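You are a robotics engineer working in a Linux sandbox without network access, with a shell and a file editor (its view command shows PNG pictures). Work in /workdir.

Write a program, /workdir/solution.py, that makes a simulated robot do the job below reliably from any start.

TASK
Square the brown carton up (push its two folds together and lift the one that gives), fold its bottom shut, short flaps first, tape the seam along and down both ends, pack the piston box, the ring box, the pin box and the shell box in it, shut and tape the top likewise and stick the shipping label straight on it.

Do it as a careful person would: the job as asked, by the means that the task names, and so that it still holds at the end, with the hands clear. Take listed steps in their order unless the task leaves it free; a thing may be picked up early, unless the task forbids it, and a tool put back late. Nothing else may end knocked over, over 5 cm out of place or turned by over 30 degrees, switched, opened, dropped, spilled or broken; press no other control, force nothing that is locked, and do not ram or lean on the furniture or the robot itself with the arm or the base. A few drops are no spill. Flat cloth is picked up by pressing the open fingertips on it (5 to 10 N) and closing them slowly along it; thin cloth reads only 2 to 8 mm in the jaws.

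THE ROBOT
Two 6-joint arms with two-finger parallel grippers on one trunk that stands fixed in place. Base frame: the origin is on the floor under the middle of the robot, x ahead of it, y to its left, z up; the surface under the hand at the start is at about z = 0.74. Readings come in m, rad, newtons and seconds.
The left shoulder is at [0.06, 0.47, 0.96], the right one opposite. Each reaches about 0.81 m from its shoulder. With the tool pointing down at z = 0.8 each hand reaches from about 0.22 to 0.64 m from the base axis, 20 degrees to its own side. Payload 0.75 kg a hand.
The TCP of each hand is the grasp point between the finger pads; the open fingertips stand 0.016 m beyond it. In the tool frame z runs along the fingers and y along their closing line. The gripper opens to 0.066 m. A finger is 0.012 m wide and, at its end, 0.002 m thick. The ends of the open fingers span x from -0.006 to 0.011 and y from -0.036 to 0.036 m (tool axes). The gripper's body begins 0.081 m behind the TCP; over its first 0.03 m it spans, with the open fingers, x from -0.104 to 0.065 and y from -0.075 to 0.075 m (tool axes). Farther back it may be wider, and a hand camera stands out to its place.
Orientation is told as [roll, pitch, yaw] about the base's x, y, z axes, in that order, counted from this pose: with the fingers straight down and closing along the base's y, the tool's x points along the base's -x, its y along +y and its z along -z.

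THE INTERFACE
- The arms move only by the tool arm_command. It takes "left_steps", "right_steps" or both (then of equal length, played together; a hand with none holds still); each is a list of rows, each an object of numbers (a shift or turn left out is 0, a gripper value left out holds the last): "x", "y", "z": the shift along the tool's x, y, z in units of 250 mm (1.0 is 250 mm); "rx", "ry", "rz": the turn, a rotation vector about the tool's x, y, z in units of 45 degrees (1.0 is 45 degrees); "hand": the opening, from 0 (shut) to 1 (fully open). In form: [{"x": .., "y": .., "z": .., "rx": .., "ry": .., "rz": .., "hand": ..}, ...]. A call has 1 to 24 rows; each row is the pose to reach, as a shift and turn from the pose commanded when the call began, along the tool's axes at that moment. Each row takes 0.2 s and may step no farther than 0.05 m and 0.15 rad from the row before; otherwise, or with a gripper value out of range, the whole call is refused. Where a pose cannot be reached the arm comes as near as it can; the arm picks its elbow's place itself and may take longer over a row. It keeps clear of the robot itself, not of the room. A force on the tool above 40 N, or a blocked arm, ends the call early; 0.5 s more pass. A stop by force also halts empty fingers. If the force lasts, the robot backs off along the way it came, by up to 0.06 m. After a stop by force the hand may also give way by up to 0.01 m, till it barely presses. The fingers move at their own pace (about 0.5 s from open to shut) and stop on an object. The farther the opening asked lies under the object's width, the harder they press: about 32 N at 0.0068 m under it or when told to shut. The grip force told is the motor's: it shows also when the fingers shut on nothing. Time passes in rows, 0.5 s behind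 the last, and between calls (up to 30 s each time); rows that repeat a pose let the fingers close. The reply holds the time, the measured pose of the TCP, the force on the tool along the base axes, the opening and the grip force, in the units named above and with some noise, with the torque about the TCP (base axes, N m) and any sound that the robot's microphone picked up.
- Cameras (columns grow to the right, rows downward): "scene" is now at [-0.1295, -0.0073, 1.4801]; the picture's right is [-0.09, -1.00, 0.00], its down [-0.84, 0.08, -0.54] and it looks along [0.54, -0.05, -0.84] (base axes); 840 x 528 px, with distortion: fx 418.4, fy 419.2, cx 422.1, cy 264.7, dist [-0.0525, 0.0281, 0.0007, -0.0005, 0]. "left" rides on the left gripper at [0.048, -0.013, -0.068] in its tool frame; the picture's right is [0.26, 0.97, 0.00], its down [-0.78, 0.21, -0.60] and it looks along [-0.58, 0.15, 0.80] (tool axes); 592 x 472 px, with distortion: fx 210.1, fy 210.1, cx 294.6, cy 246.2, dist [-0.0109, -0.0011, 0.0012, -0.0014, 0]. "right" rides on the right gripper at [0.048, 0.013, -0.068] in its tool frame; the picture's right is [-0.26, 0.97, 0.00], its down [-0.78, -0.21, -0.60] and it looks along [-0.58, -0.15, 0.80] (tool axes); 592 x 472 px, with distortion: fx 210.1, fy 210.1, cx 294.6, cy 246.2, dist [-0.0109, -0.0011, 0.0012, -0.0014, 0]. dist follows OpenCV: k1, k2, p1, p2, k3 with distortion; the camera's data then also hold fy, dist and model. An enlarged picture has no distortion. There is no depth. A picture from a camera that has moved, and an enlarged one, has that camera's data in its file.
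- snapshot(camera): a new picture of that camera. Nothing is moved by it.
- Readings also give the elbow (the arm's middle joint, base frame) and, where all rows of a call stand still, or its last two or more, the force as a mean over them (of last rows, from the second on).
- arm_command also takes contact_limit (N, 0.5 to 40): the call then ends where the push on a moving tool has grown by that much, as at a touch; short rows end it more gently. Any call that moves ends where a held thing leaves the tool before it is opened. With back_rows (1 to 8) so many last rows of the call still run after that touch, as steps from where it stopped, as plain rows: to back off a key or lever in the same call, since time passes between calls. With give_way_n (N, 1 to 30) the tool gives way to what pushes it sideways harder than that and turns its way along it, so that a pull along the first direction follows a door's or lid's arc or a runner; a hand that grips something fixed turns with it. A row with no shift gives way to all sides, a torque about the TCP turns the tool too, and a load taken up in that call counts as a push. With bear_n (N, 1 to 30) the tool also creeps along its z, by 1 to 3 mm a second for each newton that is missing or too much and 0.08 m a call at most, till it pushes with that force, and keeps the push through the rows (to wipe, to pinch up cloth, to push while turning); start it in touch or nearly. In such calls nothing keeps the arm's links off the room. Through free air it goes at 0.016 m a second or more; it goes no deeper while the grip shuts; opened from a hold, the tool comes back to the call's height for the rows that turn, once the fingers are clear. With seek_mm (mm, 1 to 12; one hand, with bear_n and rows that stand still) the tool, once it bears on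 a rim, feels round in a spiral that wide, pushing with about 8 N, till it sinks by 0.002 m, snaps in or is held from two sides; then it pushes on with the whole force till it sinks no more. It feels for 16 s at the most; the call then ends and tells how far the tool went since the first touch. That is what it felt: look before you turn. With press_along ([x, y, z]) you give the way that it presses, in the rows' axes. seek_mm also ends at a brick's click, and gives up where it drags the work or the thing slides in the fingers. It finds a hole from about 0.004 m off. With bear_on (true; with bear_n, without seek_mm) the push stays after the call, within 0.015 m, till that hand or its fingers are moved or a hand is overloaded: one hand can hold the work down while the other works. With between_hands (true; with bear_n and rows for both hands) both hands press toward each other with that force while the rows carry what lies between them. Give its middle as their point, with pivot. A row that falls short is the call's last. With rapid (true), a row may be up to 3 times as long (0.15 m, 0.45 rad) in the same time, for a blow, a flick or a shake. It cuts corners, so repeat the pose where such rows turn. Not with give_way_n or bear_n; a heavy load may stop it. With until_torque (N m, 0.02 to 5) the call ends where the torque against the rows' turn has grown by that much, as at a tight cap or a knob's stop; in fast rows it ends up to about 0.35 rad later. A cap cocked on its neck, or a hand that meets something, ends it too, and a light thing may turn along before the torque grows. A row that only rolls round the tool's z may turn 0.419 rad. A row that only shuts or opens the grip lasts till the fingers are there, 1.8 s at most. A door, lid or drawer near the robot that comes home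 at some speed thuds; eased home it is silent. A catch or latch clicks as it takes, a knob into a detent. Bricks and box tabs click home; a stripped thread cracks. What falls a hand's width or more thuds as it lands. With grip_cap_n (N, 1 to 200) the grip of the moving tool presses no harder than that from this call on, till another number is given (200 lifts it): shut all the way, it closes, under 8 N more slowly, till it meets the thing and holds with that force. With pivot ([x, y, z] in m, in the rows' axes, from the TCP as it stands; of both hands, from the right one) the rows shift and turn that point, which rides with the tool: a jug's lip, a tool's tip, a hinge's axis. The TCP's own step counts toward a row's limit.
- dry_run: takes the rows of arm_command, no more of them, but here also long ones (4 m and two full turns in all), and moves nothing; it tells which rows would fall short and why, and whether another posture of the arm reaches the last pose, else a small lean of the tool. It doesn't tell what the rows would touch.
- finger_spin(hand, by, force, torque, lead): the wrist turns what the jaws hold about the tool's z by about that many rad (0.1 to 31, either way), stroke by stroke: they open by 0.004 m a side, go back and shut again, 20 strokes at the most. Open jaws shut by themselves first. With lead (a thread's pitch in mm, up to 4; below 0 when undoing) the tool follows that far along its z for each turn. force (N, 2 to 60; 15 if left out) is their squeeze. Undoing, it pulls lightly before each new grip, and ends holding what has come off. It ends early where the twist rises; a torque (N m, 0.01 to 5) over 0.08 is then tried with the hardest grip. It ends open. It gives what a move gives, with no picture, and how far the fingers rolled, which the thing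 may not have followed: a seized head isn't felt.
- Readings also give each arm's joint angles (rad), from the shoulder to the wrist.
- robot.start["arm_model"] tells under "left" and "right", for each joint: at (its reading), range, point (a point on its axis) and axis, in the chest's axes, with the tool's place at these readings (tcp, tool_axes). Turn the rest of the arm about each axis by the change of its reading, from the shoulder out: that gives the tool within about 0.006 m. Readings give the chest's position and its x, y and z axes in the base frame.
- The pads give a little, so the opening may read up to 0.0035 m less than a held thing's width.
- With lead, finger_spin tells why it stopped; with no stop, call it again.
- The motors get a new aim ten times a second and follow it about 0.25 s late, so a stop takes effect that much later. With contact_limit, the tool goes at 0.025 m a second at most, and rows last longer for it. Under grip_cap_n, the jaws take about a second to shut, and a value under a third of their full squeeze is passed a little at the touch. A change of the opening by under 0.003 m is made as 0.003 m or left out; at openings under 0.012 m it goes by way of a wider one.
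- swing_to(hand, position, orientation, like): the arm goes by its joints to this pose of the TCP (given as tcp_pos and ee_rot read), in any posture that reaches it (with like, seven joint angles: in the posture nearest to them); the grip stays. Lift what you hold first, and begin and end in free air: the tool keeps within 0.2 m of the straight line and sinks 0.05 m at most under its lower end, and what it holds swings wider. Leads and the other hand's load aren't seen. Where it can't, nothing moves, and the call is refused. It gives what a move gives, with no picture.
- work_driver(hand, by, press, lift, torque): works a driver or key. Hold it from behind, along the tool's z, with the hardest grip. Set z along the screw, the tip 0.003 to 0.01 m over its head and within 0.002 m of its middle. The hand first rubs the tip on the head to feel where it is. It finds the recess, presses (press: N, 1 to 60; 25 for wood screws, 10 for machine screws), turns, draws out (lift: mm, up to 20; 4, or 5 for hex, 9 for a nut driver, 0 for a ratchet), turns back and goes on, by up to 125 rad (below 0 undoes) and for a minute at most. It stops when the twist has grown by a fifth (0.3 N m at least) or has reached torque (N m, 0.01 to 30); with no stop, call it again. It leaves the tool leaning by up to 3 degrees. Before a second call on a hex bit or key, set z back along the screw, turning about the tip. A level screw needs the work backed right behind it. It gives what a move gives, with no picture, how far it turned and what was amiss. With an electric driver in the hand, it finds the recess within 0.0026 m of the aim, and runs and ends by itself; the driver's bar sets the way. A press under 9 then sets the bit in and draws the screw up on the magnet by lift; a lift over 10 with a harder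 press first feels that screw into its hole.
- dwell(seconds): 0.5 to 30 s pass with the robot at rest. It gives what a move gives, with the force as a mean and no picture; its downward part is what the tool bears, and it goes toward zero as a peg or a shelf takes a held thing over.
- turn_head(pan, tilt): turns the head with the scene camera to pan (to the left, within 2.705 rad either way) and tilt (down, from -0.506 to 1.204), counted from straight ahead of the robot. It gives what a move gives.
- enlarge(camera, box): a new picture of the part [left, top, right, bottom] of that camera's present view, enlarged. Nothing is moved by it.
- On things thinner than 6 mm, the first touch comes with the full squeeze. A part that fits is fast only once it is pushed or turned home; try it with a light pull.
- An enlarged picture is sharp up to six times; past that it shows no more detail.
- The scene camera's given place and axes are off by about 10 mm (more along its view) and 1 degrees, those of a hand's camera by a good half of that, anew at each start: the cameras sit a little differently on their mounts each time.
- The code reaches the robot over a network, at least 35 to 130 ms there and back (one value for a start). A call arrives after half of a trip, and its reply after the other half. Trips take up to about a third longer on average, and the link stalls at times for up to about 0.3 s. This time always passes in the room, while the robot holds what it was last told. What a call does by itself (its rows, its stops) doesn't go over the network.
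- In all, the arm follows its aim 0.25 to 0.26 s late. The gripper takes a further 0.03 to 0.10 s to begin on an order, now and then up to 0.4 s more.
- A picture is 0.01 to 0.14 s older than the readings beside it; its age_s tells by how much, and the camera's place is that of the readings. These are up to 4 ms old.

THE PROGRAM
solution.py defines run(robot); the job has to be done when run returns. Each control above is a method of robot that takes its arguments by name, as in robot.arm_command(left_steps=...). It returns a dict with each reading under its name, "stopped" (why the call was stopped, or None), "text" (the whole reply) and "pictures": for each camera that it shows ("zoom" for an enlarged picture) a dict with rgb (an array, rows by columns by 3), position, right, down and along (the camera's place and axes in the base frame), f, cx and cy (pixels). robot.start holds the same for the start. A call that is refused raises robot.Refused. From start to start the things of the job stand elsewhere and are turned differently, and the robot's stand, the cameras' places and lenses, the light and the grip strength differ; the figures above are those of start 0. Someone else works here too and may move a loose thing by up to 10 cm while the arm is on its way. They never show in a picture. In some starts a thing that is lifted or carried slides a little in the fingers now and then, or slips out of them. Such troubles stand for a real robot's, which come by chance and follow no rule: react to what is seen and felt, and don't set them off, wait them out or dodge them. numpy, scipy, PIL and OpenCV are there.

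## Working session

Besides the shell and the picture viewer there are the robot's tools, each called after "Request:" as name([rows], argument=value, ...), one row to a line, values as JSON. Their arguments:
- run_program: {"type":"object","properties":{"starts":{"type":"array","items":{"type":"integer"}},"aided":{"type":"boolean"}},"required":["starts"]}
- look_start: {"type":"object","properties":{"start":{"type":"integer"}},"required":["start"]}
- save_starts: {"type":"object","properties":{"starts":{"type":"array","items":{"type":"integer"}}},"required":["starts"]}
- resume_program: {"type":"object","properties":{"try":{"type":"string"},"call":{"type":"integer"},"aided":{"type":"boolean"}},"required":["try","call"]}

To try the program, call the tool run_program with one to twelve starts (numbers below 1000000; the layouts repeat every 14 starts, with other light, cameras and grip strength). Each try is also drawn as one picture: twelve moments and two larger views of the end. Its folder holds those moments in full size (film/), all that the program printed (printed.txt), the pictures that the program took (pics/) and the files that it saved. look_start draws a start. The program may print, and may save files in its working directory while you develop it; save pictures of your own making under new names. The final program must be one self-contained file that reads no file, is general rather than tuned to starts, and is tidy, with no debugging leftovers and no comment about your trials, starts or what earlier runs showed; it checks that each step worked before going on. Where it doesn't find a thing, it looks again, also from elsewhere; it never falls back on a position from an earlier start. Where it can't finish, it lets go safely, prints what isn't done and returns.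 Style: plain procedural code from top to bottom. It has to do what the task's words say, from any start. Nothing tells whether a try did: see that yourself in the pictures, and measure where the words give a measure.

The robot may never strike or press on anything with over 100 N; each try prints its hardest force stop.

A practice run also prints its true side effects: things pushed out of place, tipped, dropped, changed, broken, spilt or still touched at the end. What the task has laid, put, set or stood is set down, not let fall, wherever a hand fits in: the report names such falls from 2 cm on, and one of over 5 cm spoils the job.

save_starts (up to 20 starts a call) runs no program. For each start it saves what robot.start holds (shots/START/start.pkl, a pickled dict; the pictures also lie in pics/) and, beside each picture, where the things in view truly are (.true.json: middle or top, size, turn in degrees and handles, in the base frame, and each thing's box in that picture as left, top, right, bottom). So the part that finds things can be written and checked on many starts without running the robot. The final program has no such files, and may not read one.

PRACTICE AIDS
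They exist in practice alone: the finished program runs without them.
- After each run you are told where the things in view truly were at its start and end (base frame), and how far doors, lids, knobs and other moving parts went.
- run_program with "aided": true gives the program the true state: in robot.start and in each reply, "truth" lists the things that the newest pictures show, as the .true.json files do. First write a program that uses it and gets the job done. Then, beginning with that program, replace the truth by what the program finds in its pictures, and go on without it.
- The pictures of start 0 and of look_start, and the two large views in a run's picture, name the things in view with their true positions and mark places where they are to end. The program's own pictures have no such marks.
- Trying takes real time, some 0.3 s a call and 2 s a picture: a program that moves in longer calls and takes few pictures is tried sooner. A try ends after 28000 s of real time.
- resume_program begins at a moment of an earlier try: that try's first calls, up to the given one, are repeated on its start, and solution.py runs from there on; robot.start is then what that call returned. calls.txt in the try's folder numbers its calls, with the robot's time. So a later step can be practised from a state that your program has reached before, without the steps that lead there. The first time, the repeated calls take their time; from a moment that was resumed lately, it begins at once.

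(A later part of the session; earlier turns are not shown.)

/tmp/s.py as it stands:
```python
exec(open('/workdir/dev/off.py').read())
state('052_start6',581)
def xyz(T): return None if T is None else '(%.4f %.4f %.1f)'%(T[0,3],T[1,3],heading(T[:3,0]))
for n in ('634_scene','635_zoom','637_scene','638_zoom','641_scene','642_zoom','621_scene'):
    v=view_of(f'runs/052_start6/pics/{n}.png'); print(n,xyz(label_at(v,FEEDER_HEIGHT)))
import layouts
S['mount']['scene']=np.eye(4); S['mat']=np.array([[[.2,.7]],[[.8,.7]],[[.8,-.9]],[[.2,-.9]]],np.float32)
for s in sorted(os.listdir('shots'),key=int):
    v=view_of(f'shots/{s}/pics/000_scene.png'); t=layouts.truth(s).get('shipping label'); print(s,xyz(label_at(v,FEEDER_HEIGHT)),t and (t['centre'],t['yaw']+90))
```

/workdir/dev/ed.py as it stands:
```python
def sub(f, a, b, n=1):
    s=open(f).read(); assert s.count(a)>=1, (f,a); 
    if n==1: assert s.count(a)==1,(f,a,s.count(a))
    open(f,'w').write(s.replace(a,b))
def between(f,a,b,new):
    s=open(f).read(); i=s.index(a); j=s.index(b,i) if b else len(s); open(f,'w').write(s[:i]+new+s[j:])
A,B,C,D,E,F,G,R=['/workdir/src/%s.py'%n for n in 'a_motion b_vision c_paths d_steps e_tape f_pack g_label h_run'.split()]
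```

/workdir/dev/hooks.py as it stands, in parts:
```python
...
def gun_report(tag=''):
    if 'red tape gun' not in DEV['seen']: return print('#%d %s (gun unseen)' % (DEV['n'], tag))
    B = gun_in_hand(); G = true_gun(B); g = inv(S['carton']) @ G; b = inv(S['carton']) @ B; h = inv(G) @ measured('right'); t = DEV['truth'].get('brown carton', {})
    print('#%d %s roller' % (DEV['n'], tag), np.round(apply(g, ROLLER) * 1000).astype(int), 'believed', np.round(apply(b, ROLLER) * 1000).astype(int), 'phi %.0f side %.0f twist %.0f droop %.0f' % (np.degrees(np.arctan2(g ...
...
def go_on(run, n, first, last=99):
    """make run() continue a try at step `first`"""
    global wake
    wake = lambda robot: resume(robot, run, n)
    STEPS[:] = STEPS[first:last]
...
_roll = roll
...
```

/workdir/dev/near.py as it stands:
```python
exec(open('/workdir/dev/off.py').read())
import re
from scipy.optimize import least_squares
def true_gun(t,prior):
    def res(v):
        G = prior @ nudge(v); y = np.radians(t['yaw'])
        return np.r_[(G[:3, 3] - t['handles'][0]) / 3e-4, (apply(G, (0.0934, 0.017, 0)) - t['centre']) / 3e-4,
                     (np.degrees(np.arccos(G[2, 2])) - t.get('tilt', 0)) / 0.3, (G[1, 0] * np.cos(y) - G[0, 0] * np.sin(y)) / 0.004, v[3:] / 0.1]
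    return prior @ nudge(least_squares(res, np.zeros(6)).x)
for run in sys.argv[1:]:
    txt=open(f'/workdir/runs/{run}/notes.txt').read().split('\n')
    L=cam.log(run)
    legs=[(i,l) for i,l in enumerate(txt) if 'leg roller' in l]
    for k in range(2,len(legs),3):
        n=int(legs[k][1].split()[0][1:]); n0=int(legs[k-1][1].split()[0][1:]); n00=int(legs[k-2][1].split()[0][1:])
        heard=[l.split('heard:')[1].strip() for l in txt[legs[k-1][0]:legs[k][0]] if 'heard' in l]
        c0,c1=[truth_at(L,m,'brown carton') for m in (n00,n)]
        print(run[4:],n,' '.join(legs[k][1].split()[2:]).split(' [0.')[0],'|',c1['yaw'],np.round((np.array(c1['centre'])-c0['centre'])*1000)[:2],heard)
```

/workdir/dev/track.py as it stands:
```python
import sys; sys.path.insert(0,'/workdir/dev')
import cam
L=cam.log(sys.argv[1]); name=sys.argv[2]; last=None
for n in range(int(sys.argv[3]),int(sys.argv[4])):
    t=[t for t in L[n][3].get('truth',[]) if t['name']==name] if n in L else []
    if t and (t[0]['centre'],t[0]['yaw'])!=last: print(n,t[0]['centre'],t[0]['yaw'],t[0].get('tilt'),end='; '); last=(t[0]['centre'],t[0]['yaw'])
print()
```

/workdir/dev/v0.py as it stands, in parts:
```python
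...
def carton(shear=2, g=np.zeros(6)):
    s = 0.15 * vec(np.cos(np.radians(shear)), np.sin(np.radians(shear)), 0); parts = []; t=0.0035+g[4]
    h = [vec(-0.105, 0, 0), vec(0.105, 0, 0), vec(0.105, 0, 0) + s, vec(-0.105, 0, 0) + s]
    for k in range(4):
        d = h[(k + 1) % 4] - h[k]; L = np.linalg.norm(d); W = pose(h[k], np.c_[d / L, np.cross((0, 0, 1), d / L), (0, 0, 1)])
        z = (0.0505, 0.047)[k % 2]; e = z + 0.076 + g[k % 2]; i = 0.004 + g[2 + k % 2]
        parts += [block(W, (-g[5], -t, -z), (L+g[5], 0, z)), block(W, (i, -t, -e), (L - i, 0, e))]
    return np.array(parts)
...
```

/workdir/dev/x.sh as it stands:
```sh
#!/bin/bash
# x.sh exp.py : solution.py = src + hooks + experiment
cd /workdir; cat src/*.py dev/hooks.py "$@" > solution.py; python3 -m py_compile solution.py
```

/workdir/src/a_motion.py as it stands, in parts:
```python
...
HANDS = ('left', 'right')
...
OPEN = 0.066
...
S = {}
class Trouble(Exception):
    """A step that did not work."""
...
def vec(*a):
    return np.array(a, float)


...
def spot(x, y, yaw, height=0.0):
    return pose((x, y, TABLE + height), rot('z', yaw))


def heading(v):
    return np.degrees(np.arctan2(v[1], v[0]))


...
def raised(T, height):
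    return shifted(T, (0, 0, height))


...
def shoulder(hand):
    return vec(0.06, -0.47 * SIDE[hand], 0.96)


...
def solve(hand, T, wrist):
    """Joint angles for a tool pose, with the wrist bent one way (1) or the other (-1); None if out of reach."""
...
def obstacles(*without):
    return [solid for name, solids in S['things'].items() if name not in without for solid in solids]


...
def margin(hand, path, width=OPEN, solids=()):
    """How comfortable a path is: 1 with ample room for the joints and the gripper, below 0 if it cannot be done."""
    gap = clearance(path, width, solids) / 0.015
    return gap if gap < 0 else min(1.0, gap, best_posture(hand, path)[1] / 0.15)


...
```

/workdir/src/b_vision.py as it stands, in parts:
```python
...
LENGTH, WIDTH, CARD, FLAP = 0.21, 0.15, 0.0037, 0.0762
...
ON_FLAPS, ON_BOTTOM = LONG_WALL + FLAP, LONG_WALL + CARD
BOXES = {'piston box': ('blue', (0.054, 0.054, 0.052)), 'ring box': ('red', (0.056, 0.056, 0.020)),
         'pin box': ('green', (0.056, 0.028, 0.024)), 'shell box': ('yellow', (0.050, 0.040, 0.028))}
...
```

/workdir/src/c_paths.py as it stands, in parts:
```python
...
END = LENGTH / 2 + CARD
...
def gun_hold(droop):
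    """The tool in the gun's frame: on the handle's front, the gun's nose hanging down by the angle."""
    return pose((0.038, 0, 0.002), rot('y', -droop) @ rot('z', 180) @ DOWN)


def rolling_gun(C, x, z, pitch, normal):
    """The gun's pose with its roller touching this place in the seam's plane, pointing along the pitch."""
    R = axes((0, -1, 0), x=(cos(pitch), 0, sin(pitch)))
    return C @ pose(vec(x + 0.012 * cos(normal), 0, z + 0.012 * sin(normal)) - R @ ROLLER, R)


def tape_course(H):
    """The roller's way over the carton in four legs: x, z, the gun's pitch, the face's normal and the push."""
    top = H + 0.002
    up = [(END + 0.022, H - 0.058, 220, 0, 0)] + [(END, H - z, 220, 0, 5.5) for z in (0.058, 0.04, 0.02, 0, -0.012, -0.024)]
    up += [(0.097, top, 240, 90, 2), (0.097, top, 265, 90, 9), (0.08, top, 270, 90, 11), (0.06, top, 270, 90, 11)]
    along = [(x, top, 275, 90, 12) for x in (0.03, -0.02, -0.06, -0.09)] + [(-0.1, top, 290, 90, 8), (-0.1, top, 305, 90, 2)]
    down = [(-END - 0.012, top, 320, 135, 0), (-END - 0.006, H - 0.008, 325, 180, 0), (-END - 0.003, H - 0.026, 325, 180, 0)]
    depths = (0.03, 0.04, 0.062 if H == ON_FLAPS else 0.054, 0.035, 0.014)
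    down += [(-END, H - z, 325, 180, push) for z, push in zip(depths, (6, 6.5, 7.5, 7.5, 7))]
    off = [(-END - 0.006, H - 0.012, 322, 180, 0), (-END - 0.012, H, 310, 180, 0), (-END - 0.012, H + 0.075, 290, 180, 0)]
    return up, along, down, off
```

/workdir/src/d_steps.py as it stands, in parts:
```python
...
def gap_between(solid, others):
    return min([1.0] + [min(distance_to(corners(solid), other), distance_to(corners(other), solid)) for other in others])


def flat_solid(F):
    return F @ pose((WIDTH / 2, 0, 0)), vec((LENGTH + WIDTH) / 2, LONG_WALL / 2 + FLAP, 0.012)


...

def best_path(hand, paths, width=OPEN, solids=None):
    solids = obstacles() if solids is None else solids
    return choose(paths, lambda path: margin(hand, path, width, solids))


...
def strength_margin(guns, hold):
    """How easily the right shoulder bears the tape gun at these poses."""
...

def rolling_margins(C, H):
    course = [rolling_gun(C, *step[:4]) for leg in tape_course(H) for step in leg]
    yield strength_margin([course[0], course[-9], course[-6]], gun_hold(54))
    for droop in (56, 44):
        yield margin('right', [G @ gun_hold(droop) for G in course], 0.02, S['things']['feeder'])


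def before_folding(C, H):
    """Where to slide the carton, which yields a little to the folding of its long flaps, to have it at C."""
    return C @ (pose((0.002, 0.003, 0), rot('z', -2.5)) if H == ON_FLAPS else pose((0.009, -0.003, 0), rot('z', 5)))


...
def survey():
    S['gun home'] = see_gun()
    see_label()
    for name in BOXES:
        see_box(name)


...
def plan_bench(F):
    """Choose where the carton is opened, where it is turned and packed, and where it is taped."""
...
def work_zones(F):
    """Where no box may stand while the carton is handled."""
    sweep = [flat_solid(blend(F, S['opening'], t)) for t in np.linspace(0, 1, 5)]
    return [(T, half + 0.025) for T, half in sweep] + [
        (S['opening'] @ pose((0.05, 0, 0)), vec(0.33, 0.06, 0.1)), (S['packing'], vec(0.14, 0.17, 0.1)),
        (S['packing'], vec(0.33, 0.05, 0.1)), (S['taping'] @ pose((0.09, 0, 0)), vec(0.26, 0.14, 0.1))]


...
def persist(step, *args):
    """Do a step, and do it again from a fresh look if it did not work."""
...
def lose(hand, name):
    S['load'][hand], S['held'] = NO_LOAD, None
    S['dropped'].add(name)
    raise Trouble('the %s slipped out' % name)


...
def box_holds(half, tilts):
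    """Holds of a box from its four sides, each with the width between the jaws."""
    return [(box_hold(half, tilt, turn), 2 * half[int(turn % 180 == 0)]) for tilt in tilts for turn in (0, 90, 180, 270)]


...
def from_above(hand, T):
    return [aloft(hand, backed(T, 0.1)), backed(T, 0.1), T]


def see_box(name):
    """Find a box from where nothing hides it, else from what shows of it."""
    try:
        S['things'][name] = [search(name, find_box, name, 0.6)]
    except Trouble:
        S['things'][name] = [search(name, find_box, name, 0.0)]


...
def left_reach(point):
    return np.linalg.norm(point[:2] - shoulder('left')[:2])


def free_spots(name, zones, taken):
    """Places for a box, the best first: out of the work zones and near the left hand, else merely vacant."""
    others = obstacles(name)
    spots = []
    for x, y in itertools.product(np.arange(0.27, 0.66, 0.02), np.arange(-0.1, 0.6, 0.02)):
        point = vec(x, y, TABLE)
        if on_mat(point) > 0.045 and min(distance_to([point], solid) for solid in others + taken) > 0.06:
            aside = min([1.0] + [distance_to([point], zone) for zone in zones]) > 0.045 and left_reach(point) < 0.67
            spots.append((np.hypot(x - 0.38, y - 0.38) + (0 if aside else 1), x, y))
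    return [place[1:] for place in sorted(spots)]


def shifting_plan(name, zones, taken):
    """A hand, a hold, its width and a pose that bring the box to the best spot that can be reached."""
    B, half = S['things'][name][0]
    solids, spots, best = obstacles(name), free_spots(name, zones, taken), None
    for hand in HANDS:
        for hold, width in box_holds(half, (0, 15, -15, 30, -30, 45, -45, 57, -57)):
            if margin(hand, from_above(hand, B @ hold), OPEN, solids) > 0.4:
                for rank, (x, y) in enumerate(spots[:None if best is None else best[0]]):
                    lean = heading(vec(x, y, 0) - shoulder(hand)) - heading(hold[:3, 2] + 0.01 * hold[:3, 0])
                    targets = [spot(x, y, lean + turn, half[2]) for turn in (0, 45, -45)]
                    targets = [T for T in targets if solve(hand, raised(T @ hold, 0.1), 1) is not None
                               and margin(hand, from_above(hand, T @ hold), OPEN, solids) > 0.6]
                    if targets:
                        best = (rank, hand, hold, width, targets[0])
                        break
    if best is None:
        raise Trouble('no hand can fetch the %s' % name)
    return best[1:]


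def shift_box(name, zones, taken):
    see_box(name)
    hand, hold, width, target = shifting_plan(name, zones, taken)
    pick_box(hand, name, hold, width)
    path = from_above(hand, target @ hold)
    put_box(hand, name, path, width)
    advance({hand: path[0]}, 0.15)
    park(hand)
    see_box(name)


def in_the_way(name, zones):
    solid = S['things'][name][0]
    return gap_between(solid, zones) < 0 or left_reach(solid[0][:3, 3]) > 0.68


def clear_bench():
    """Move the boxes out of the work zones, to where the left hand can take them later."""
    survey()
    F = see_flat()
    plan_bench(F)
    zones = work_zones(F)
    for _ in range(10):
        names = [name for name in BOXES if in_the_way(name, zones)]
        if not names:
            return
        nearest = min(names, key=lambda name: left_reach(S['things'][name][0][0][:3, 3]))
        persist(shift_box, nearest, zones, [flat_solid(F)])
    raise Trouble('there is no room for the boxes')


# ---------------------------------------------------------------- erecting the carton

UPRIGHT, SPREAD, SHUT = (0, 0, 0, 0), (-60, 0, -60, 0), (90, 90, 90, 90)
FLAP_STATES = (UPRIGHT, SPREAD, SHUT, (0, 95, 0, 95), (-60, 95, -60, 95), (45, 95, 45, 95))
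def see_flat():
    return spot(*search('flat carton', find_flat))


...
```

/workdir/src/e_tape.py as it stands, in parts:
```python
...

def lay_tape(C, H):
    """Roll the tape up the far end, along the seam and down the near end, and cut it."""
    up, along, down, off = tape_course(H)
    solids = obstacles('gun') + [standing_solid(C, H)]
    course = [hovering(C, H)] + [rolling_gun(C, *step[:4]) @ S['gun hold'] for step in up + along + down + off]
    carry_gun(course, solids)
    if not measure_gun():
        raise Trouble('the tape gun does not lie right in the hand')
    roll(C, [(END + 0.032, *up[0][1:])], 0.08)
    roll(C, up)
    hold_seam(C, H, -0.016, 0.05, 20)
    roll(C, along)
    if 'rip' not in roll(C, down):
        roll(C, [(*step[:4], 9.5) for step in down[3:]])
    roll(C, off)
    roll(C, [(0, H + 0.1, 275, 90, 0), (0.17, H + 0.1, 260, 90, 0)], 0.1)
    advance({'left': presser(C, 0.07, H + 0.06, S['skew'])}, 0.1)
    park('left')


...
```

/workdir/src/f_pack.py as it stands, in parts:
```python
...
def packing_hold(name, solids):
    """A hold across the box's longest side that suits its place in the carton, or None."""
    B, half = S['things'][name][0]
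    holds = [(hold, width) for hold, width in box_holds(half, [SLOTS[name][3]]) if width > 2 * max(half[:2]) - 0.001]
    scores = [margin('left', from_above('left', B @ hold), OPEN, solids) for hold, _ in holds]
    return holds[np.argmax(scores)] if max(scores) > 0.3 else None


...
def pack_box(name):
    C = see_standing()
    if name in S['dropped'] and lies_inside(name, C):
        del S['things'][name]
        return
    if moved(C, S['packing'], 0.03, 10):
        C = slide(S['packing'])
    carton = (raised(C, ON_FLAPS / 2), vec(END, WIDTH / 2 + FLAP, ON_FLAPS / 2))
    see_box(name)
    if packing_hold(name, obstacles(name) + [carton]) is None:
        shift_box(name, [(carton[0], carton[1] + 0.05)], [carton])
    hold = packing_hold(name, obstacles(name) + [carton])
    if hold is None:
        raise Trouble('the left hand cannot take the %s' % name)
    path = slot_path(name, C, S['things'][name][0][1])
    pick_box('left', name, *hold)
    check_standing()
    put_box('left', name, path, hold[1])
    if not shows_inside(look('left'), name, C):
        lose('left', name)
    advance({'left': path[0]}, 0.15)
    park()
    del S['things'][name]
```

View /workdir/m1.png

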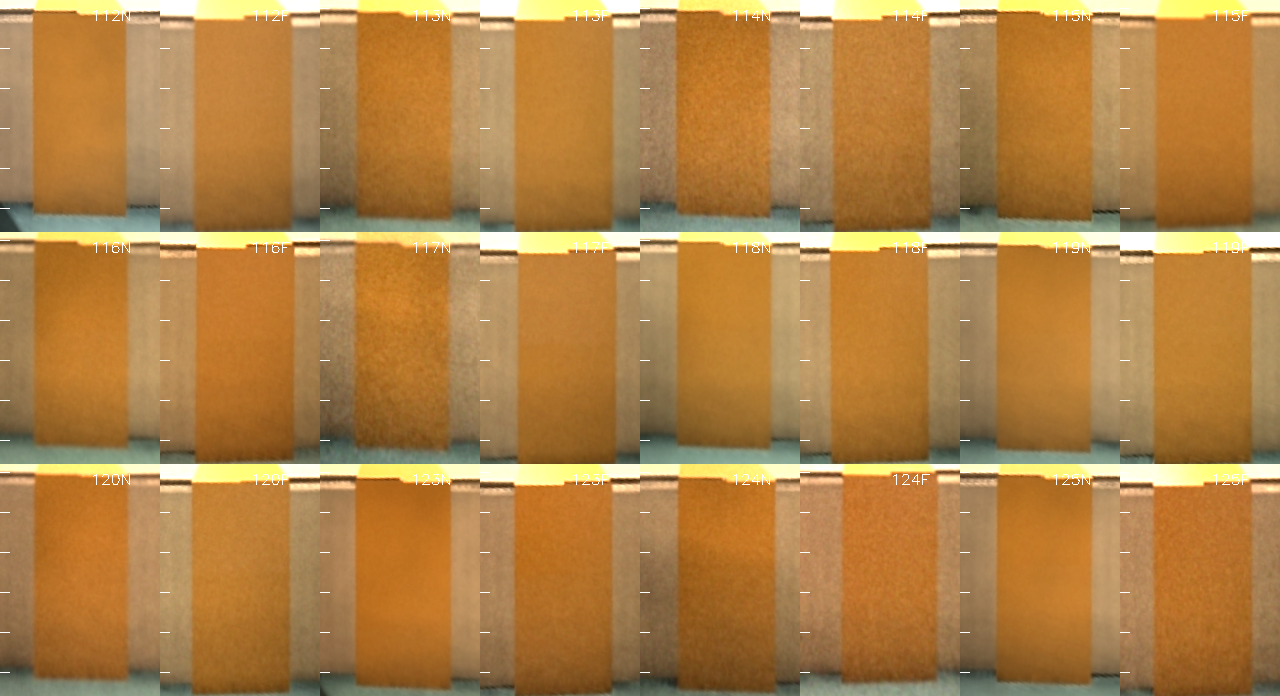

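```bash
cd /workdir && cat dev/near2.py; ls -t dev/*.py | head -20; grep -l "0.054" dev/*.py | head
```

```text
exec(open('/workdir/dev/near.py').read().split('for run in')[0])
def true_carton(L,n,Cb):
    t=truth_at(L,n,'brown carton'); best=None
    for turn in (0,180):
        for s in (1,-1):
            T=spot(t['centre'][0],t['centre'][1],t['yaw']+turn)@pose((0,s*(WIDTH/2+CARD/2),0))
            d=np.linalg.norm(T[:2,3]-Cb[:2,3])+np.linalg.norm(T[:3,0]-Cb[:3,0])
            if best is None or d<best[0]: best=(d,T)
    return best[1]
for run in sys.argv[1:]:
    txt=open(f'/workdir/runs/{run}/notes.txt').read().split('\n')
    L=cam.log(run)
    legs=[(i,l) for i,l in enumerate(txt) if 'leg roller' in l]
    for k in range(2,len(legs),3):
        n=int(legs[k][1].split()[0][1:]); n0=int(legs[k-1][1].split()[0][1:])
        if k==2 and '-t' in os.environ.get('O',''): continue
        out=[]
        for m in range(n0,n+2):
            _,name,args,r,st=L[m]; S.update(st); S['now']=r
            tt=[t for t in r['truth'] if t['name']=='red tape gun']
            M=measured('right'); hold=gun_hold(52)
            if not tt: out.append('unseen'); continue
            G=true_gun(tt[0],M@inv(hold)); Cb=pose(apply(G,ROLLER),rot('z',truth_at(L,m,'brown carton')['yaw'])); Cb=spot(*apply(Cb,(0.115,0,0))[:2],heading(Cb[:3,0]))
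            C=true_carton(L,m,Cb); g=inv(C)@G
            out.append('%s F%s %s'%(np.round(apply(g,ROLLER)*1000).astype(int),np.round(C[:3,:3].T@r['right_wrist_force']).astype(int),''.join(w[0] for l in r['text'].split('\n') if 'heard' in l for w in l.split('heard:')[1].split())))
        print(run[9:],n,' | '.join(out))
dev/ends.py
dev/e1.py
dev/track.py
dev/boxq.py
dev/plan5.py
dev/tails.py
dev/off.py
dev/near2.py
dev/near.py
dev/misses.py
dev/t1.py
dev/hooks.py
dev/t2.py
dev/drift.py
dev/calib.py
dev/inhand.py
dev/plan4.py
dev/labelgrips.py
dev/labels.py
dev/handboxes.py
```

```bash
cd /workdir && grep MARK runs/074_start112/notes.txt | tr '\n' ';'; cat > dev/e1.py <<'E'
# thresholds of the tape's cells on the near wall
RUN, N, FIRST = '074_start112', int(open('/workdir/dev/arg.txt').read().split()[0]), int(open('/workdir/dev/arg.txt').read().split()[1])
go_on(RUN, N, FIRST, FIRST + 1)
_roll2 = roll
def roll(C, leg, speed=0.04):
    H = S['rim']
    if len(leg) == 8 and leg[0][3] == 135:
        h = _roll(C, leg[:4], speed); gun_report('d 0.030 ' + h)
        for z in (0.034, 0.038, 0.042, 0.046, 0.05, 0.054, 0.058, 0.062, 0.066):
            h = _roll(C, [(-END, H - z, 325, 180, 7.5)], speed); gun_report('d %.3f %s' % (z, h))
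        for z in (0.058, 0.05, 0.042, 0.034, 0.024, 0.014):
            h = _roll(C, [(-END, H - z, 325, 180, 7.5)], speed); gun_report('d %.3f %s' % (z, h))
        return 'rip'
    return _roll2(C, leg, speed)
E
```

```text
MARK 4 calibrate  t=5;MARK 73 clear_bench  t=139;MARK 163 square_up  t=285;MARK 190 stand_up  t=334;MARK 208 shut_and_tape  t=358;MARK 300 tidy_gun  t=570;MARK 302 turn_over  t=570;MARK 334 spread_long_flaps  t=620;MARK 347 pack_box piston box t=646;MARK 376 pack_box ring box t=688;MARK 406 pack_box pin box t=727;MARK 433 pack_box shell box t=765;MARK 461 shut_and_tape  t=802;MARK 554 tidy_gun  t=1006;MARK 556 lay_label  t=1006;MARK 602 check_label  t=1086;
```

```bash
cd /workdir && echo "208 4" > dev/arg.txt && dev/x.sh dev/e1.py
```

```text
(no output)
```

Request:
resume_program(try="074_start112", call=208, aided=true)

```text
start 112: the program ran to its end; ended at 563 s after 106 calls; force stops 0; side effects: none; picture: runs/075_start112/film.png
truly, at the start (base frame, m): brown carton middle [0.442, -0.021, 0.742], turned -109.0 degrees; piston box middle [0.46, 0.203, 0.766], turned -112.0 degrees; brown carton inside top [0.4, -0.007, 0.818], turned -109.0 degrees; ring box middle [0.56, 0.199, 0.75], turned 121.0 degrees; pin box middle [0.315, 0.214, 0.752], turned 135.0 degrees; shell box middle [0.469, 0.296, 0.754], turned 52.0 degrees; shipping label middle [0.722, -0.371, 0.815], turned -67.0 degrees; brown carton back bottom flap middle [0.309, -0.134, 0.751], turned to 0.0 degrees (shut 90.0, open 0.0); brown carton back wall middle [0.393, -0.163, 0.751], turned to 178.0 degrees (shut 90.0, open 0.0); brown carton left bottom flap middle [0.371, 0.035, 0.748], turned to 0.0 degrees (shut 90.0, open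 0.0); brown carton front bottom flap middle [0.358, 0.008, 0.742], turned to 0.0 degrees (shut 90.0, open 0.0); brown carton back top flap middle [0.477, -0.192, 0.751], turned to 0.0 degrees (shut 90.0, open 0.0); brown carton left wall middle [0.452, 0.007, 0.748], turned to 2.0 degrees (shut 90.0, open 0.0); brown carton front top flap middle [0.526, -0.05, 0.742], turned to 0.0 degrees (shut 90.0, open 0.0); brown carton left top flap middle [0.532, -0.021, 0.748], turned to 0.0 degrees (shut 90.0, open 0.0)
truly, at the end (base frame, m): brown carton middle [0.315, -0.214, 0.866], turned -49.0 degrees; piston box middle [0.368, 0.478, 0.766], turned 137.0 degrees; brown carton inside top [0.373, -0.164, 0.911], turned -49.0 degrees; ring box middle [0.56, 0.199, 0.75], turned 121.0 degrees; pin box middle [0.367, 0.399, 0.752], turned 33.0 degrees; shell box middle [0.468, 0.377, 0.754], turned -147.0 degrees; shipping label middle [0.722, -0.371, 0.815], turned -67.0 degrees; brown carton front bottom flap middle [0.344, -0.189, 0.917], turned to 90.4 degrees (shut 90.0, open 0.0); brown carton right bottom flap middle [0.421, -0.217, 0.909], turned to 96.3 degrees (shut 90.0, open 0.0); brown carton left bottom flap middle [0.328, -0.115, 0.91], turned to 94.7 degrees (shut 90.0, open 0.0); brown carton back bottom flap middle [0.406, -0.143, 0.917], turned to 90.5 degrees (shut 90.0, open 0.0); brown carton right wall middle [0.445, -0.246, 0.866], turned to 87.6 degrees (shut 90.0, open 0.0); brown carton left wall middle [0.304, -0.086, 0.866], turned to 87.6 degrees (shut 90.0, open 0.0); brown carton back wall middle [0.434, -0.117, 0.866], turned to 92.4 degrees (shut 90.0, open 0.0); brown carton front top flap middle [0.316, -0.213, 0.778], turned to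 2.0 degrees (shut 90.0, open 0.0)
truly, parts that move: brown carton back bottom flap turns from 90 (shut) to 0 (open) degrees: 0 at the start, 0 to 90.5 on the way, 90.5 at the end; brown carton back wall turns from 90 (shut) to 0 (open) degrees: 178 at the start, 45 to 178 on the way, 92.4 at the end; brown carton left bottom flap turns from 90 (shut) to 0 (open) degrees: 0 at the start, 0 to 164.1 on the way, 94.7 at the end; brown carton front bottom flap turns from 90 (shut) to 0 (open) degrees: 0 at the start, 0 to 90.6 on the way, 90.4 at the end; brown carton back top flap turns from 90 (shut) to 0 (open) degrees: 0 at the start, -0.3 to 3.2 on the way, 2 at the end; brown carton left wall turns from 90 (shut) to 0 (open) degrees: 2 at the start, 2 to 135 on the way, 87.6 at the end; brown carton front top flap turns from 90 (shut) to 0 (open) degrees: 0 at the start, 0 to 10.2 on the way, 2 at the end; brown carton left top flap turns from 90 (shut) to 0 (open) degrees: 0 at the start, 0 to 0 on the way, -0 at the end
 #273 d 0.030 heard: rip roller [-124   -2  148] believed [-105    1  164] phi 324 side 1 twist -1 droop 49 [0.315, -0.213, 0.866] -49.0
 #274 d 0.034  roller [-122   -4  144] believed [-101    1  164] phi 325 side -1 twist -4 droop 48 [0.315, -0.213, 0.866] -49.0
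 #275 d 0.038  roller [-124   -4  142] believed [-101    1  162] phi 325 side -0 twist -4 droop 48 [0.315, -0.213, 0.866] -49.0
 #276 d 0.042 heard: rip roller [-123   -4  138] believed [-101    1  159] phi 325 side -1 twist -4 droop 47 [0.315, -0.213, 0.866] -49.0
 #277 d 0.046  roller [-123   -4  134] believed [-101    2  155] phi 325 side -1 twist -4 droop 47 [0.315, -0.213, 0.866] -49.0
 #278 d 0.050  roller [-123   -4  129] believed [-101    1  150] phi 325 side -1 twist -4 droop 47 [0.315, -0.213, 0.866] -49.0
 #279 d 0.054  roller [-123   -4  125] believed [-101    1  146] phi 325 side -1 twist -4 droop 47 [0.315, -0.213, 0.866] -49.0
 #280 d 0.058  roller [-123   -4  121] believed [-101    1  143] phi 325 side -1 twist -4 droop 47 [0.315, -0.213, 0.866] -49.0
 #281 d 0.062  roller [-123   -4  117] believed [-102    1  139] phi 325 side -1 twist -4 droop 47 [0.315, -0.213, 0.866] -49.0
 #282 d 0.066  roller [-123   -4  114] believed [-102    2  136] phi 325 side -1 twist -4 droop 47 [0.315, -0.214, 0.866] -49.0
 #283 d 0.058  roller [-122   -4  119] believed [-102    1  139] phi 325 side -1 twist -4 droop 48 [0.316, -0.214, 0.866] -49.0
 #284 d 0.050  roller [-122   -4  127] believed [-101    1  147] phi 326 side -1 twist -4 droop 47 [0.316, -0.214, 0.866] -49.0
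 #285 d 0.042  roller [-124   -4  134] believed [-101    1  156] phi 325 side -1 twist -4 droop 47 [0.316, -0.214, 0.866] -49.0
 #286 d 0.034 heard: rip roller [-122   -4  143] believed [-101    1  163] phi 325 side -1 twist -4 droop 47 [0.316, -0.214, 0.866] -49.0
 #287 d 0.024  roller [-124   -4  152] believed [-101    0  173] phi 325 side -1 twist -4 droop 47 [0.316, -0.214, 0.866] -49.0
 #288 d 0.014 heard: rip roller [-122   -4  163] believed [-101    0  183] phi 325 side -1 twist -4 droop 48 [0.316, -0.214, 0.866] -49.0
#314 The carton is packed, taped and labelled.
```

```bash
cd /workdir && for r in runs/074_start*; do echo -n "$(basename $r | cut -c10-): "; grep 'leg roller' $r/notes.txt | sed 's/.*roller \[\([^]]*\)\] bel.*droop \([0-9]*\).*/(\1) d\2/' | awk 'NR%3==0' | tr '\n' ' '; echo; done; echo "461 12" > dev/arg.txt; cat > dev/e1.py <<'E'
# thresholds of the tape's cells on the top's walls
RUN, N, FIRST = '074_start112', 461, 12
go_on(RUN, N, FIRST, FIRST + 1)
_roll2 = roll
def roll(C, leg, speed=0.04):
    H = S['rim']
    if len(leg) == 8 and leg[0][3] == 135:
        h = _roll(C, leg[:4], speed); gun_report('d 0.030 ' + h)
        for z in (0.034, 0.038, 0.042, 0.046, 0.05, 0.054, 0.058, 0.062):
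            h = _roll(C, [(-END, H - z, 325, 180, 7.5)], speed); gun_report('d %.3f %s' % (z, h))
        for z in (0.05, 0.042, 0.034, 0.014):
            h = _roll(C, [(-END, H - z, 325, 180, 7.5)], speed); gun_report('d %.3f %s' % (z, h))
        return 'rip'
    if len(leg) == 11:
        h = _roll(C, leg[:2], speed); gun_report('u 0.058 ' + h)
        for z in (0.054, 0.05, 0.046, 0.042, 0.038, 0.034):
            h = _roll(C, [(END, H - z, 220, 0, 5.5)], speed); gun_report('u %.3f %s' % (z, h))
        return _roll2(C, leg[3:], speed)
    return _roll2(C, leg, speed)
E
dev/x.sh dev/e1.py
```

```text
112: (-123   -5  162) d48 (-121    0   93) d51 
113: (-116    0  158) d51 (-112    2   95) d56 
114: (-115  -12  152) d48 (-119   -7   87) d50 
115: (-119   -5  158) d48 (-118   -9   87) d48 
116: (-118   -9  164) d47 (-118   -9   89) d48 
117: (-125  -13  156) d48 (-124  -13   89) d49 
118: (-119   -5  164) d48 (-118    3   92) d51 
119: (-123   -8  152) d50 (-123   -8   81) d50 
120: (-118    8  166) d52 (-116    5   95) d51 
123: (-116    7  160) d51 (-119    1   89) d51 
124: (-117    3  159) d51 (-114   15   90) d52 
125: (-115    5  163) d55 (-117   -3   92) d51 
```

Request:
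resume_program(try="074_start112", call=461, aided=true)

```text
start 112: the program ran to its end; ended at 1018 s after 111 calls; force stops 0; side effects: none; picture: runs/076_start112/film.png
truly, at the start (base frame, m): brown carton middle [0.442, -0.021, 0.742], turned -109.0 degrees; piston box middle [0.46, 0.203, 0.766], turned -112.0 degrees; brown carton inside top [0.4, -0.007, 0.818], turned -109.0 degrees; ring box middle [0.56, 0.199, 0.75], turned 121.0 degrees; pin box middle [0.315, 0.214, 0.752], turned 135.0 degrees; shell box middle [0.469, 0.296, 0.754], turned 52.0 degrees; shipping label middle [0.722, -0.371, 0.815], turned -67.0 degrees; brown carton back bottom flap middle [0.309, -0.134, 0.751], turned to 0.0 degrees (shut 90.0, open 0.0); brown carton back wall middle [0.393, -0.163, 0.751], turned to 178.0 degrees (shut 90.0, open 0.0); brown carton left bottom flap middle [0.371, 0.035, 0.748], turned to 0.0 degrees (shut 90.0, open 0.0); brown carton front bottom flap middle [0.358, 0.008, 0.742], turned to 0.0 degrees (shut 90.0, open 0.0); brown carton back top flap middle [0.477, -0.192, 0.751], turned to 0.0 degrees (shut 90.0, open 0.0); brown carton left wall middle [0.452, 0.007, 0.748], turned to 2.0 degrees (shut 90.0, open 0.0); brown carton front top flap middle [0.526, -0.05, 0.742], turned to 0.0 degrees (shut 90.0, open 0.0); brown carton left top flap middle [0.532, -0.021, 0.748], turned to 0.0 degrees (shut 90.0, open 0.0)
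truly, at the end (base frame, m): brown carton middle [0.432, -0.114, 0.792], turned -51.0 degrees; shipping label middle [0.722, -0.371, 0.815], turned -67.0 degrees; brown carton back top flap middle [0.347, -0.192, 0.843], turned to 90.2 degrees (shut 90.0, open 0.0); brown carton right top flap middle [0.417, -0.219, 0.836], turned to 94.5 degrees (shut 90.0, open 0.0); brown carton front top flap middle [0.402, -0.138, 0.843], turned to 90.4 degrees (shut 90.0, open 0.0); brown carton left top flap middle [0.332, -0.111, 0.836], turned to 95.3 degrees (shut 90.0, open 0.0); brown carton back wall middle [0.317, -0.216, 0.792], turned to 92.5 degrees (shut 90.0, open 0.0); brown carton right wall middle [0.442, -0.248, 0.792], turned to 87.5 degrees (shut 90.0, open 0.0); brown carton left wall middle [0.307, -0.083, 0.792], turned to 87.5 degrees (shut 90.0, open 0.0)
truly, parts that move: brown carton back bottom flap turns from 90 (shut) to 0 (open) degrees: 0 at the start, 0 to 90.5 on the way, 90.1 at the end; brown carton back wall turns from 90 (shut) to 0 (open) degrees: 178 at the start, 89.1 to 178 on the way, 92.5 at the end; brown carton left bottom flap turns from 90 (shut) to 0 (open) degrees: 0 at the start, 0 to 164.7 on the way, 89.8 at the end; brown carton front bottom flap turns from 90 (shut) to 0 (open) degrees: 0 at the start, 0 to 90.6 on the way, 90.2 at the end; brown carton back top flap turns from 90 (shut) to 0 (open) degrees: 0 at the start, -129.8 to 90.4 on the way, 90.2 at the end; brown carton left wall turns from 90 (shut) to 0 (open) degrees: 2 at the start, 2 to 90.9 on the way, 87.5 at the end; brown carton front top flap turns from 90 (shut) to 0 (open) degrees: 0 at the start, -107.5 to 90.5 on the way, 90.4 at the end; brown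 carton left top flap turns from 90 (shut) to 0 (open) degrees: 0 at the start, 0 to 165.1 on the way, 95.3 at the end
 -51.0
 #523 u 0.054  roller [120  -6  52] believed [120   0  59] phi 220 side -0 twist 2 droop 48 [0.432, -0.114, 0.792] -51.0
 #524 u 0.050  roller [120  -5  53] believed [119   1  62] phi 222 side -0 twist 2 droop 48 [0.432, -0.114, 0.792] -51.0
 #525 u 0.046  roller [118  -8  57] believed [119   0  64] phi 221 side -1 twist 2 droop 47 [0.432, -0.114, 0.792] -51.0
 #526 u 0.042  roller [118  -8  61] believed [119   0  68] phi 221 side -1 twist 2 droop 48 [0.432, -0.114, 0.792] -51.0
 #527 u 0.038 heard: rip roller [119  -8  65] believed [119   0  73] phi 221 side -1 twist 2 droop 48 [0.432, -0.114, 0.792] -51.0
 #528 u 0.034  roller [119  -8  70] believed [118   0  78] phi 221 side -1 twist 2 droop 47 [0.432, -0.114, 0.792] -51.0
 #534 d 0.030 heard: rip roller [-123    0   78] believed [-105    1   92] phi 325 side 1 twist 1 droop 51 [0.432, -0.114, 0.792] -51.0
 #535 d 0.034  roller [-121    2   76] believed [-103    1   93] phi 326 side 2 twist 1 droop 51 [0.432, -0.114, 0.792] -51.0
 #536 d 0.038  roller [-121    2   73] believed [-103    1   89] phi 326 side 2 twist 1 droop 51 [0.432, -0.114, 0.792] -51.0
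 #537 d 0.042  roller [-122    1   70] believed [-102    1   86] phi 326 side 2 twist 1 droop 51 [0.432, -0.114, 0.792] -51.0
 #538 d 0.046  roller [-122    1   66] believed [-102    0   83] phi 326 side 2 twist 1 droop 51 [0.432, -0.114, 0.792] -51.0
 #539 d 0.050 heard: rip roller [-121    0   63] believed [-103    0   79] phi 327 side 2 twist 1 droop 51 [0.432, -0.114, 0.792] -51.0
 #540 d 0.054  roller [-123    0   57] believed [-103    0   75] phi 326 side 2 twist 1 droop 51 [0.432, -0.114, 0.792] -51.0
 #541 d 0.058  roller [-121    0   54] believed [-102   -1   71] phi 327 side 2 twist 1 droop 51 [0.432, -0.114, 0.792] -51.0
 #542 d 0.062 heard: snap, rip roller [-123    0   48] believed [-102    0   67] phi 326 side 2 twist 1 droop 51 [0.432, -0.114, 0.792] -51.0
 #543 d 0.050 heard: snap, rip roller [-120    0   56] believed [-102   -1   73] phi 327 side 2 twist 1 droop 51 [0.432, -0.114, 0.792] -51.0
 #544 d 0.042 heard: rip roller [-123    0   64] believed [-103    0   83] phi 326 side 2 twist 1 droop 51 [0.432, -0.114, 0.792] -51.0
 #545 d 0.034  roller [-122    0   72] believed [-102    0   89] phi 326 side 2 twist 1 droop 51 [0.432, -0.114, 0.792] -51.0
 #546 d 0.014 heard: rip roller [-122    0   91] believed [-103   -1  110] phi 326 side 2 twist 1 droop 51 [0.432, -0.114, 0.792] -51.0
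#572 The carton is packed, taped and labelled.
```

```bash
cd /workdir/runs && for r in 05[7-9]_* 06*_* 07[0-4]_*; do [ -f $r/notes.txt ] && { s=$(grep -h -E 'slipped|label is not|label does not|label is no' $r/notes.txt | sed 's/.*: the //; s/ slipped out//' | tr '\n' ','); [ -n "$s" ] && echo "$r $s"; }; done; ls -d 05[7-9]_* 06*_* 07[0-4]_* | wc -l; grep -n -E 'label|STOPPED' 058_start12/notes.txt | tail; cd ..; python3 dev/track.py 058_start12 "shipping label" 600 700
```

```text
057_start0 ring box,
057_start7 ring box,pin box,
058_start12 label is not in the hand,label is not in the hand,label is not in the hand,
060_start12 label is not in the hand,label is not in the hand,label is not in the hand,label is not in the hand,
062_start14 label is no longer where it was,label is no longer where it was,label is no longer where it was,label is no longer where it was,
062_start27 pin box,tape gun,
064_start17 tape gun,
064_start20 shell box,
065_start36 shell box,tape gun,
069_start1009 piston box,
069_start53 piston box,
070_start102 piston box,
070_start103 tape gun,
070_start107 shell box,
070_start111 pin box,
073_start111 pin box,
074_start117 pin box,shell box,
074_start119 shell box,
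074_start124 shell box,
87
9:  #216 fold_short_flaps STOPPED: stopped in row 1 (right hand): the held thing left the tool; the commanded pose is now the
52:MARK 606 lay_label  t=1091
53:  #628 take_label STOPPED: stopped in row 8 (right hand): the held thing left the tool; the commanded pose is now the
54:lay label: the arms were stopped: stopped in row 8 (right hand): the held thing left the tool; the commanded pose is now the measured one
55:lay label: the label is not in the hand
56:lay label: the label is not in the hand
57:lay label: the label is not in the hand
58:Not done: stick the label on, check the label.
600 [0.672, -0.2, 0.815] -76.0 0; 627 [0.674, -0.199, 0.819] -76.0 0; 628 [0.628, -0.209, 0.812] -75.0 4; 673 [0.628, -0.209, 0.811] -75.0 4; 
```

```bash
cd /workdir && cp -r src /tmp/src_074 && cp -r src dev/src_074 && python3 - <<'E'
exec(open('/workdir/dev/ed.py').read())
# --- boxes that the left hand could not take past the open carton are moved beforehand
sub(D,'''def best_path(hand, paths, width=OPEN, solids=None):''','''def open_solid(C):
    """The carton on its bottom with its long flaps spread."""
    return raised(C, ON_FLAPS / 2), vec(END, WIDTH / 2 + FLAP, ON_FLAPS / 2)


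def best_path(hand, paths, width=OPEN, solids=None):''')
between(D,'def shifting_plan(name, zones, taken):','def shift_box(','''def shifting_plan(name, spots, solids):
    """A hand, a hold, its width and a pose that bring the box to the best spot that can be reached, or None."""
    B, half = S['things'][name][0]
    best = None
    for hand in HANDS:
        for hold, width in box_holds(half, (0, 15, -15, 30, -30, 45, -45, 57, -57)):
            if margin(hand, from_above(hand, B @ hold), OPEN, solids) > 0.4:
                for rank, (x, y) in enumerate(spots[:None if best is None else best[0]]):
                    lean = heading(vec(x, y, 0) - shoulder(hand)) - heading(hold[:3, 2] + 0.01 * hold[:3, 0])
                    targets = [spot(x, y, lean + turn, half[2]) for turn in (0, 45, -45)]
                    targets = [T for T in targets if solve(hand, raised(T @ hold, 0.1), 1) is not None
                               and margin(hand, from_above(hand, T @ hold), OPEN, solids) > 0.6]
                    if targets:
                        best = (rank, hand, hold, width, targets[0])
                        break
    return best and best[1:]


''')
sub(D,'''def shift_box(name, zones, taken):
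    see_box(name)
    hand, hold, width, target = shifting_plan(name, zones, taken)
    pick_box''','''def shift_box(name, zones, carton):
    """Move a box to a free spot, keeping the hand clear of the carton if there is a way to."""
    see_box(name)
    spots = free_spots(name, zones, carton)
    plan = shifting_plan(name, spots, obstacles(name) + [carton]) or shifting_plan(name, spots, obstacles(name))
    if plan is None:
        raise Trouble('no hand can fetch the %s' % name)
    hand, hold, width, target = plan
    pick_box''')
sub(D,'''def free_spots(name, zones, taken):''','''def free_spots(name, zones, carton):''')
sub(D,'''    others = obstacles(name)
    spots = []
''','''    others = obstacles(name) + [carton]
    spots = []
''')
sub(D,"for solid in others + taken) > 0.06","for solid in others) > 0.06")
between(D,'def in_the_way(name, zones):','# ---------------------------------------------------------------- erecting','''def in_the_way(name, zones):
    solid = S['things'][name][0]
    return gap_between(solid, zones) < 0 or left_reach(solid[0][:3, 3]) > 0.68


def clear_bench():
    """Move the boxes out of the work zones, to where the left hand can take them later."""
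    survey()
    F = see_flat()
    plan_bench(F)
    zones = work_zones(F)
    awkward = {name for name in BOXES if packing_hold(name, obstacles(*BOXES) + [open_solid(S['packing'])]) is None}
    for _ in range(10):
        names = [name for name in BOXES if name in awkward or in_the_way(name, zones)]
        if not names:
            return
        nearest = min(names, key=lambda name: left_reach(S['things'][name][0][0][:3, 3]))
        persist(shift_box, nearest, zones, flat_solid(F))
        awkward.discard(nearest)
    raise Trouble('there is no room for the boxes')


''')
sub(F,"    carton = (raised(C, ON_FLAPS / 2), vec(END, WIDTH / 2 + FLAP, ON_FLAPS / 2))\n","    carton = open_solid(C)\n")
sub(F,"shift_box(name, [(carton[0], carton[1] + 0.05)], [carton])","shift_box(name, [(carton[0], carton[1] + 0.05)], carton)")
# --- near end: down until the tape is heard to take further
between(C,'def tape_course(H):','NOTHING_HERE' ,'') if 0 else None
s=open(C).read(); i=s.index('def tape_course(H):')
s=s[:i]+'''def tape_course(H):
    """The roller's way over the carton in five legs: x, z, the gun's pitch, the face's normal and the push."""
    top = H + 0.002
    up = [(END + 0.022, H - 0.058, 220, 0, 0)] + [(END, H - z, 220, 0, 5.5) for z in (0.058, 0.04, 0.02, 0, -0.012, -0.024)]
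    up += [(0.097, top, 240, 90, 2), (0.097, top, 265, 90, 9), (0.08, top, 270, 90, 11), (0.06, top, 270, 90, 11)]
    along = [(x, top, 275, 90, 12) for x in (0.03, -0.02, -0.06, -0.09)] + [(-0.1, top, 290, 90, 8), (-0.1, top, 305, 90, 2)]
    along += [(-END - 0.012, top, 320, 135, 0), (-END - 0.006, H - 0.008, 325, 180, 0), (-END - 0.003, H - 0.026, 325, 180, 0)]
    down = [(-END, H - z, 325, 180, 7) for z in (0.03, 0.034, 0.04, 0.045, 0.05, 0.055, 0.061)]
    back = [(-END, H - z, 325, 180, 7) for z in (0.035, 0.014)]
    off = [(-END - 0.006, H - 0.012, 322, 180, 0), (-END - 0.012, H, 310, 180, 0), (-END - 0.012, H + 0.075, 290, 180, 0)]
    return up, along, down, back, off
'''
open(C,'w').write(s)
between(D,'def rolling_margins(C, H):','def before_folding','''def rolling_margins(C, H):
    legs = [[rolling_gun(C, *step[:4]) for step in leg] for leg in tape_course(H)]
    yield strength_margin([legs[0][0], legs[1][-1], legs[2][-2]], gun_hold(54))
    for droop in (56, 44):
        yield margin('right', [G @ gun_hold(droop) for leg in legs for G in leg], 0.02, S['things']['feeder'])


''')
sub(E,'''def lay_tape(C, H):
    """Roll the tape up the far end, along the seam and down the near end, and cut it."""
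    up, along, down, off = tape_course(H)
''','''def roll_down(C, down, back):
    """Press the tape on the near end, go on down until more of it is heard to come off the roll, and rub it back up."""
    for harder in (0, 2.5):
        steps = [(*step[:4], step[4] + harder) for step in down + back]
        if 'rip' in roll(C, steps[:2]) or harder:
            break
    for step in steps[2:len(down)]:
        if 'rip' in roll(C, [step]):
            break
    roll(C, steps[len(down):])


def lay_tape(C, H):
    """Roll the tape up the far end, along the seam and down the near end, and cut it."""
    up, along, down, back, off = tape_course(H)
''')
sub(E,"for step in up + along + down + off]","for step in up + along + down + back + off]")
sub(E,'''    if 'rip' not in roll(C, down):
        roll(C, [(*step[:4], 9.5) for step in down[3:]])
''','''    roll_down(C, down, back)
''')
E
diff /tmp/src_074/c_paths.py src/c_paths.py
```

```text
138c138
<     """The roller's way over the carton in four legs: x, z, the gun's pitch, the face's normal and the push."""
---
>     """The roller's way over the carton in five legs: x, z, the gun's pitch, the face's normal and the push."""
143,145c143,145
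<     down = [(-END - 0.012, top, 320, 135, 0), (-END - 0.006, H - 0.008, 325, 180, 0), (-END - 0.003, H - 0.026, 325, 180, 0)]
<     depths = (0.03, 0.04, 0.062 if H == ON_FLAPS else 0.054, 0.035, 0.014)
<     down += [(-END, H - z, 325, 180, push) for z, push in zip(depths, (6, 6.5, 7.5, 7.5, 7))]
---
>     along += [(-END - 0.012, top, 320, 135, 0), (-END - 0.006, H - 0.008, 325, 180, 0), (-END - 0.003, H - 0.026, 325, 180, 0)]
>     down = [(-END, H - z, 325, 180, 7) for z in (0.03, 0.034, 0.04, 0.045, 0.05, 0.055, 0.061)]
>     back = [(-END, H - z, 325, 180, 7) for z in (0.035, 0.014)]
147c147
<     return up, along, down, off
---
>     return up, along, down, back, off
```

```bash
cd /workdir && python3 - <<'E'
exec(open('/workdir/dev/ed.py').read())
between(E,'def roll_down(C, down, back):','def lay_tape','''def roll_down(C, down, back):
    """Take the tape down the near end until it has ripped off the roll twice, and rub back up. Returns whether it took."""
    rips = 0
    for leg in [down[:2]] + [[step] for step in down[2:]]:
        rips += 'rip' in roll(C, leg)
        if rips == 2:
            break
    roll(C, back)
    return rips > 0


''')
sub(E,'''    roll_down(C, down, back)
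''','''    if not roll_down(C, down, back):
        roll_down(C, *[[(*step[:4], 9.5) for step in leg] for leg in (down, back)])
''')
E
cat dev/plan5.py
```

```text
exec(open('/workdir/dev/off.py').read())
import glob
for run in sorted(os.path.basename(r) for r in glob.glob('/workdir/runs/070*'))+['069_start1009']+[os.path.basename(r) for r in glob.glob('/workdir/runs/06*_start14')][-1:]:
    ns=[int(l.split()[1]) for l in open(f'/workdir/runs/{run}/notes.txt') if l.startswith('MARK') and 'square_up' in l]
    state(run,ns[0]); C0=S['taping']; t0=time.time(); C=taping_place()
    print(run[9:],'(%.3f %.3f %.0f) ->'%(*C0[:2,3],heading(C0[:3,0])),'(%.3f %.3f %.0f)'%(*C[:2,3],heading(C[:3,0])),np.round(np.minimum(list(taping_margins(C)),9),1),'%.0fs'%(time.time()-t0),flush=True)
```

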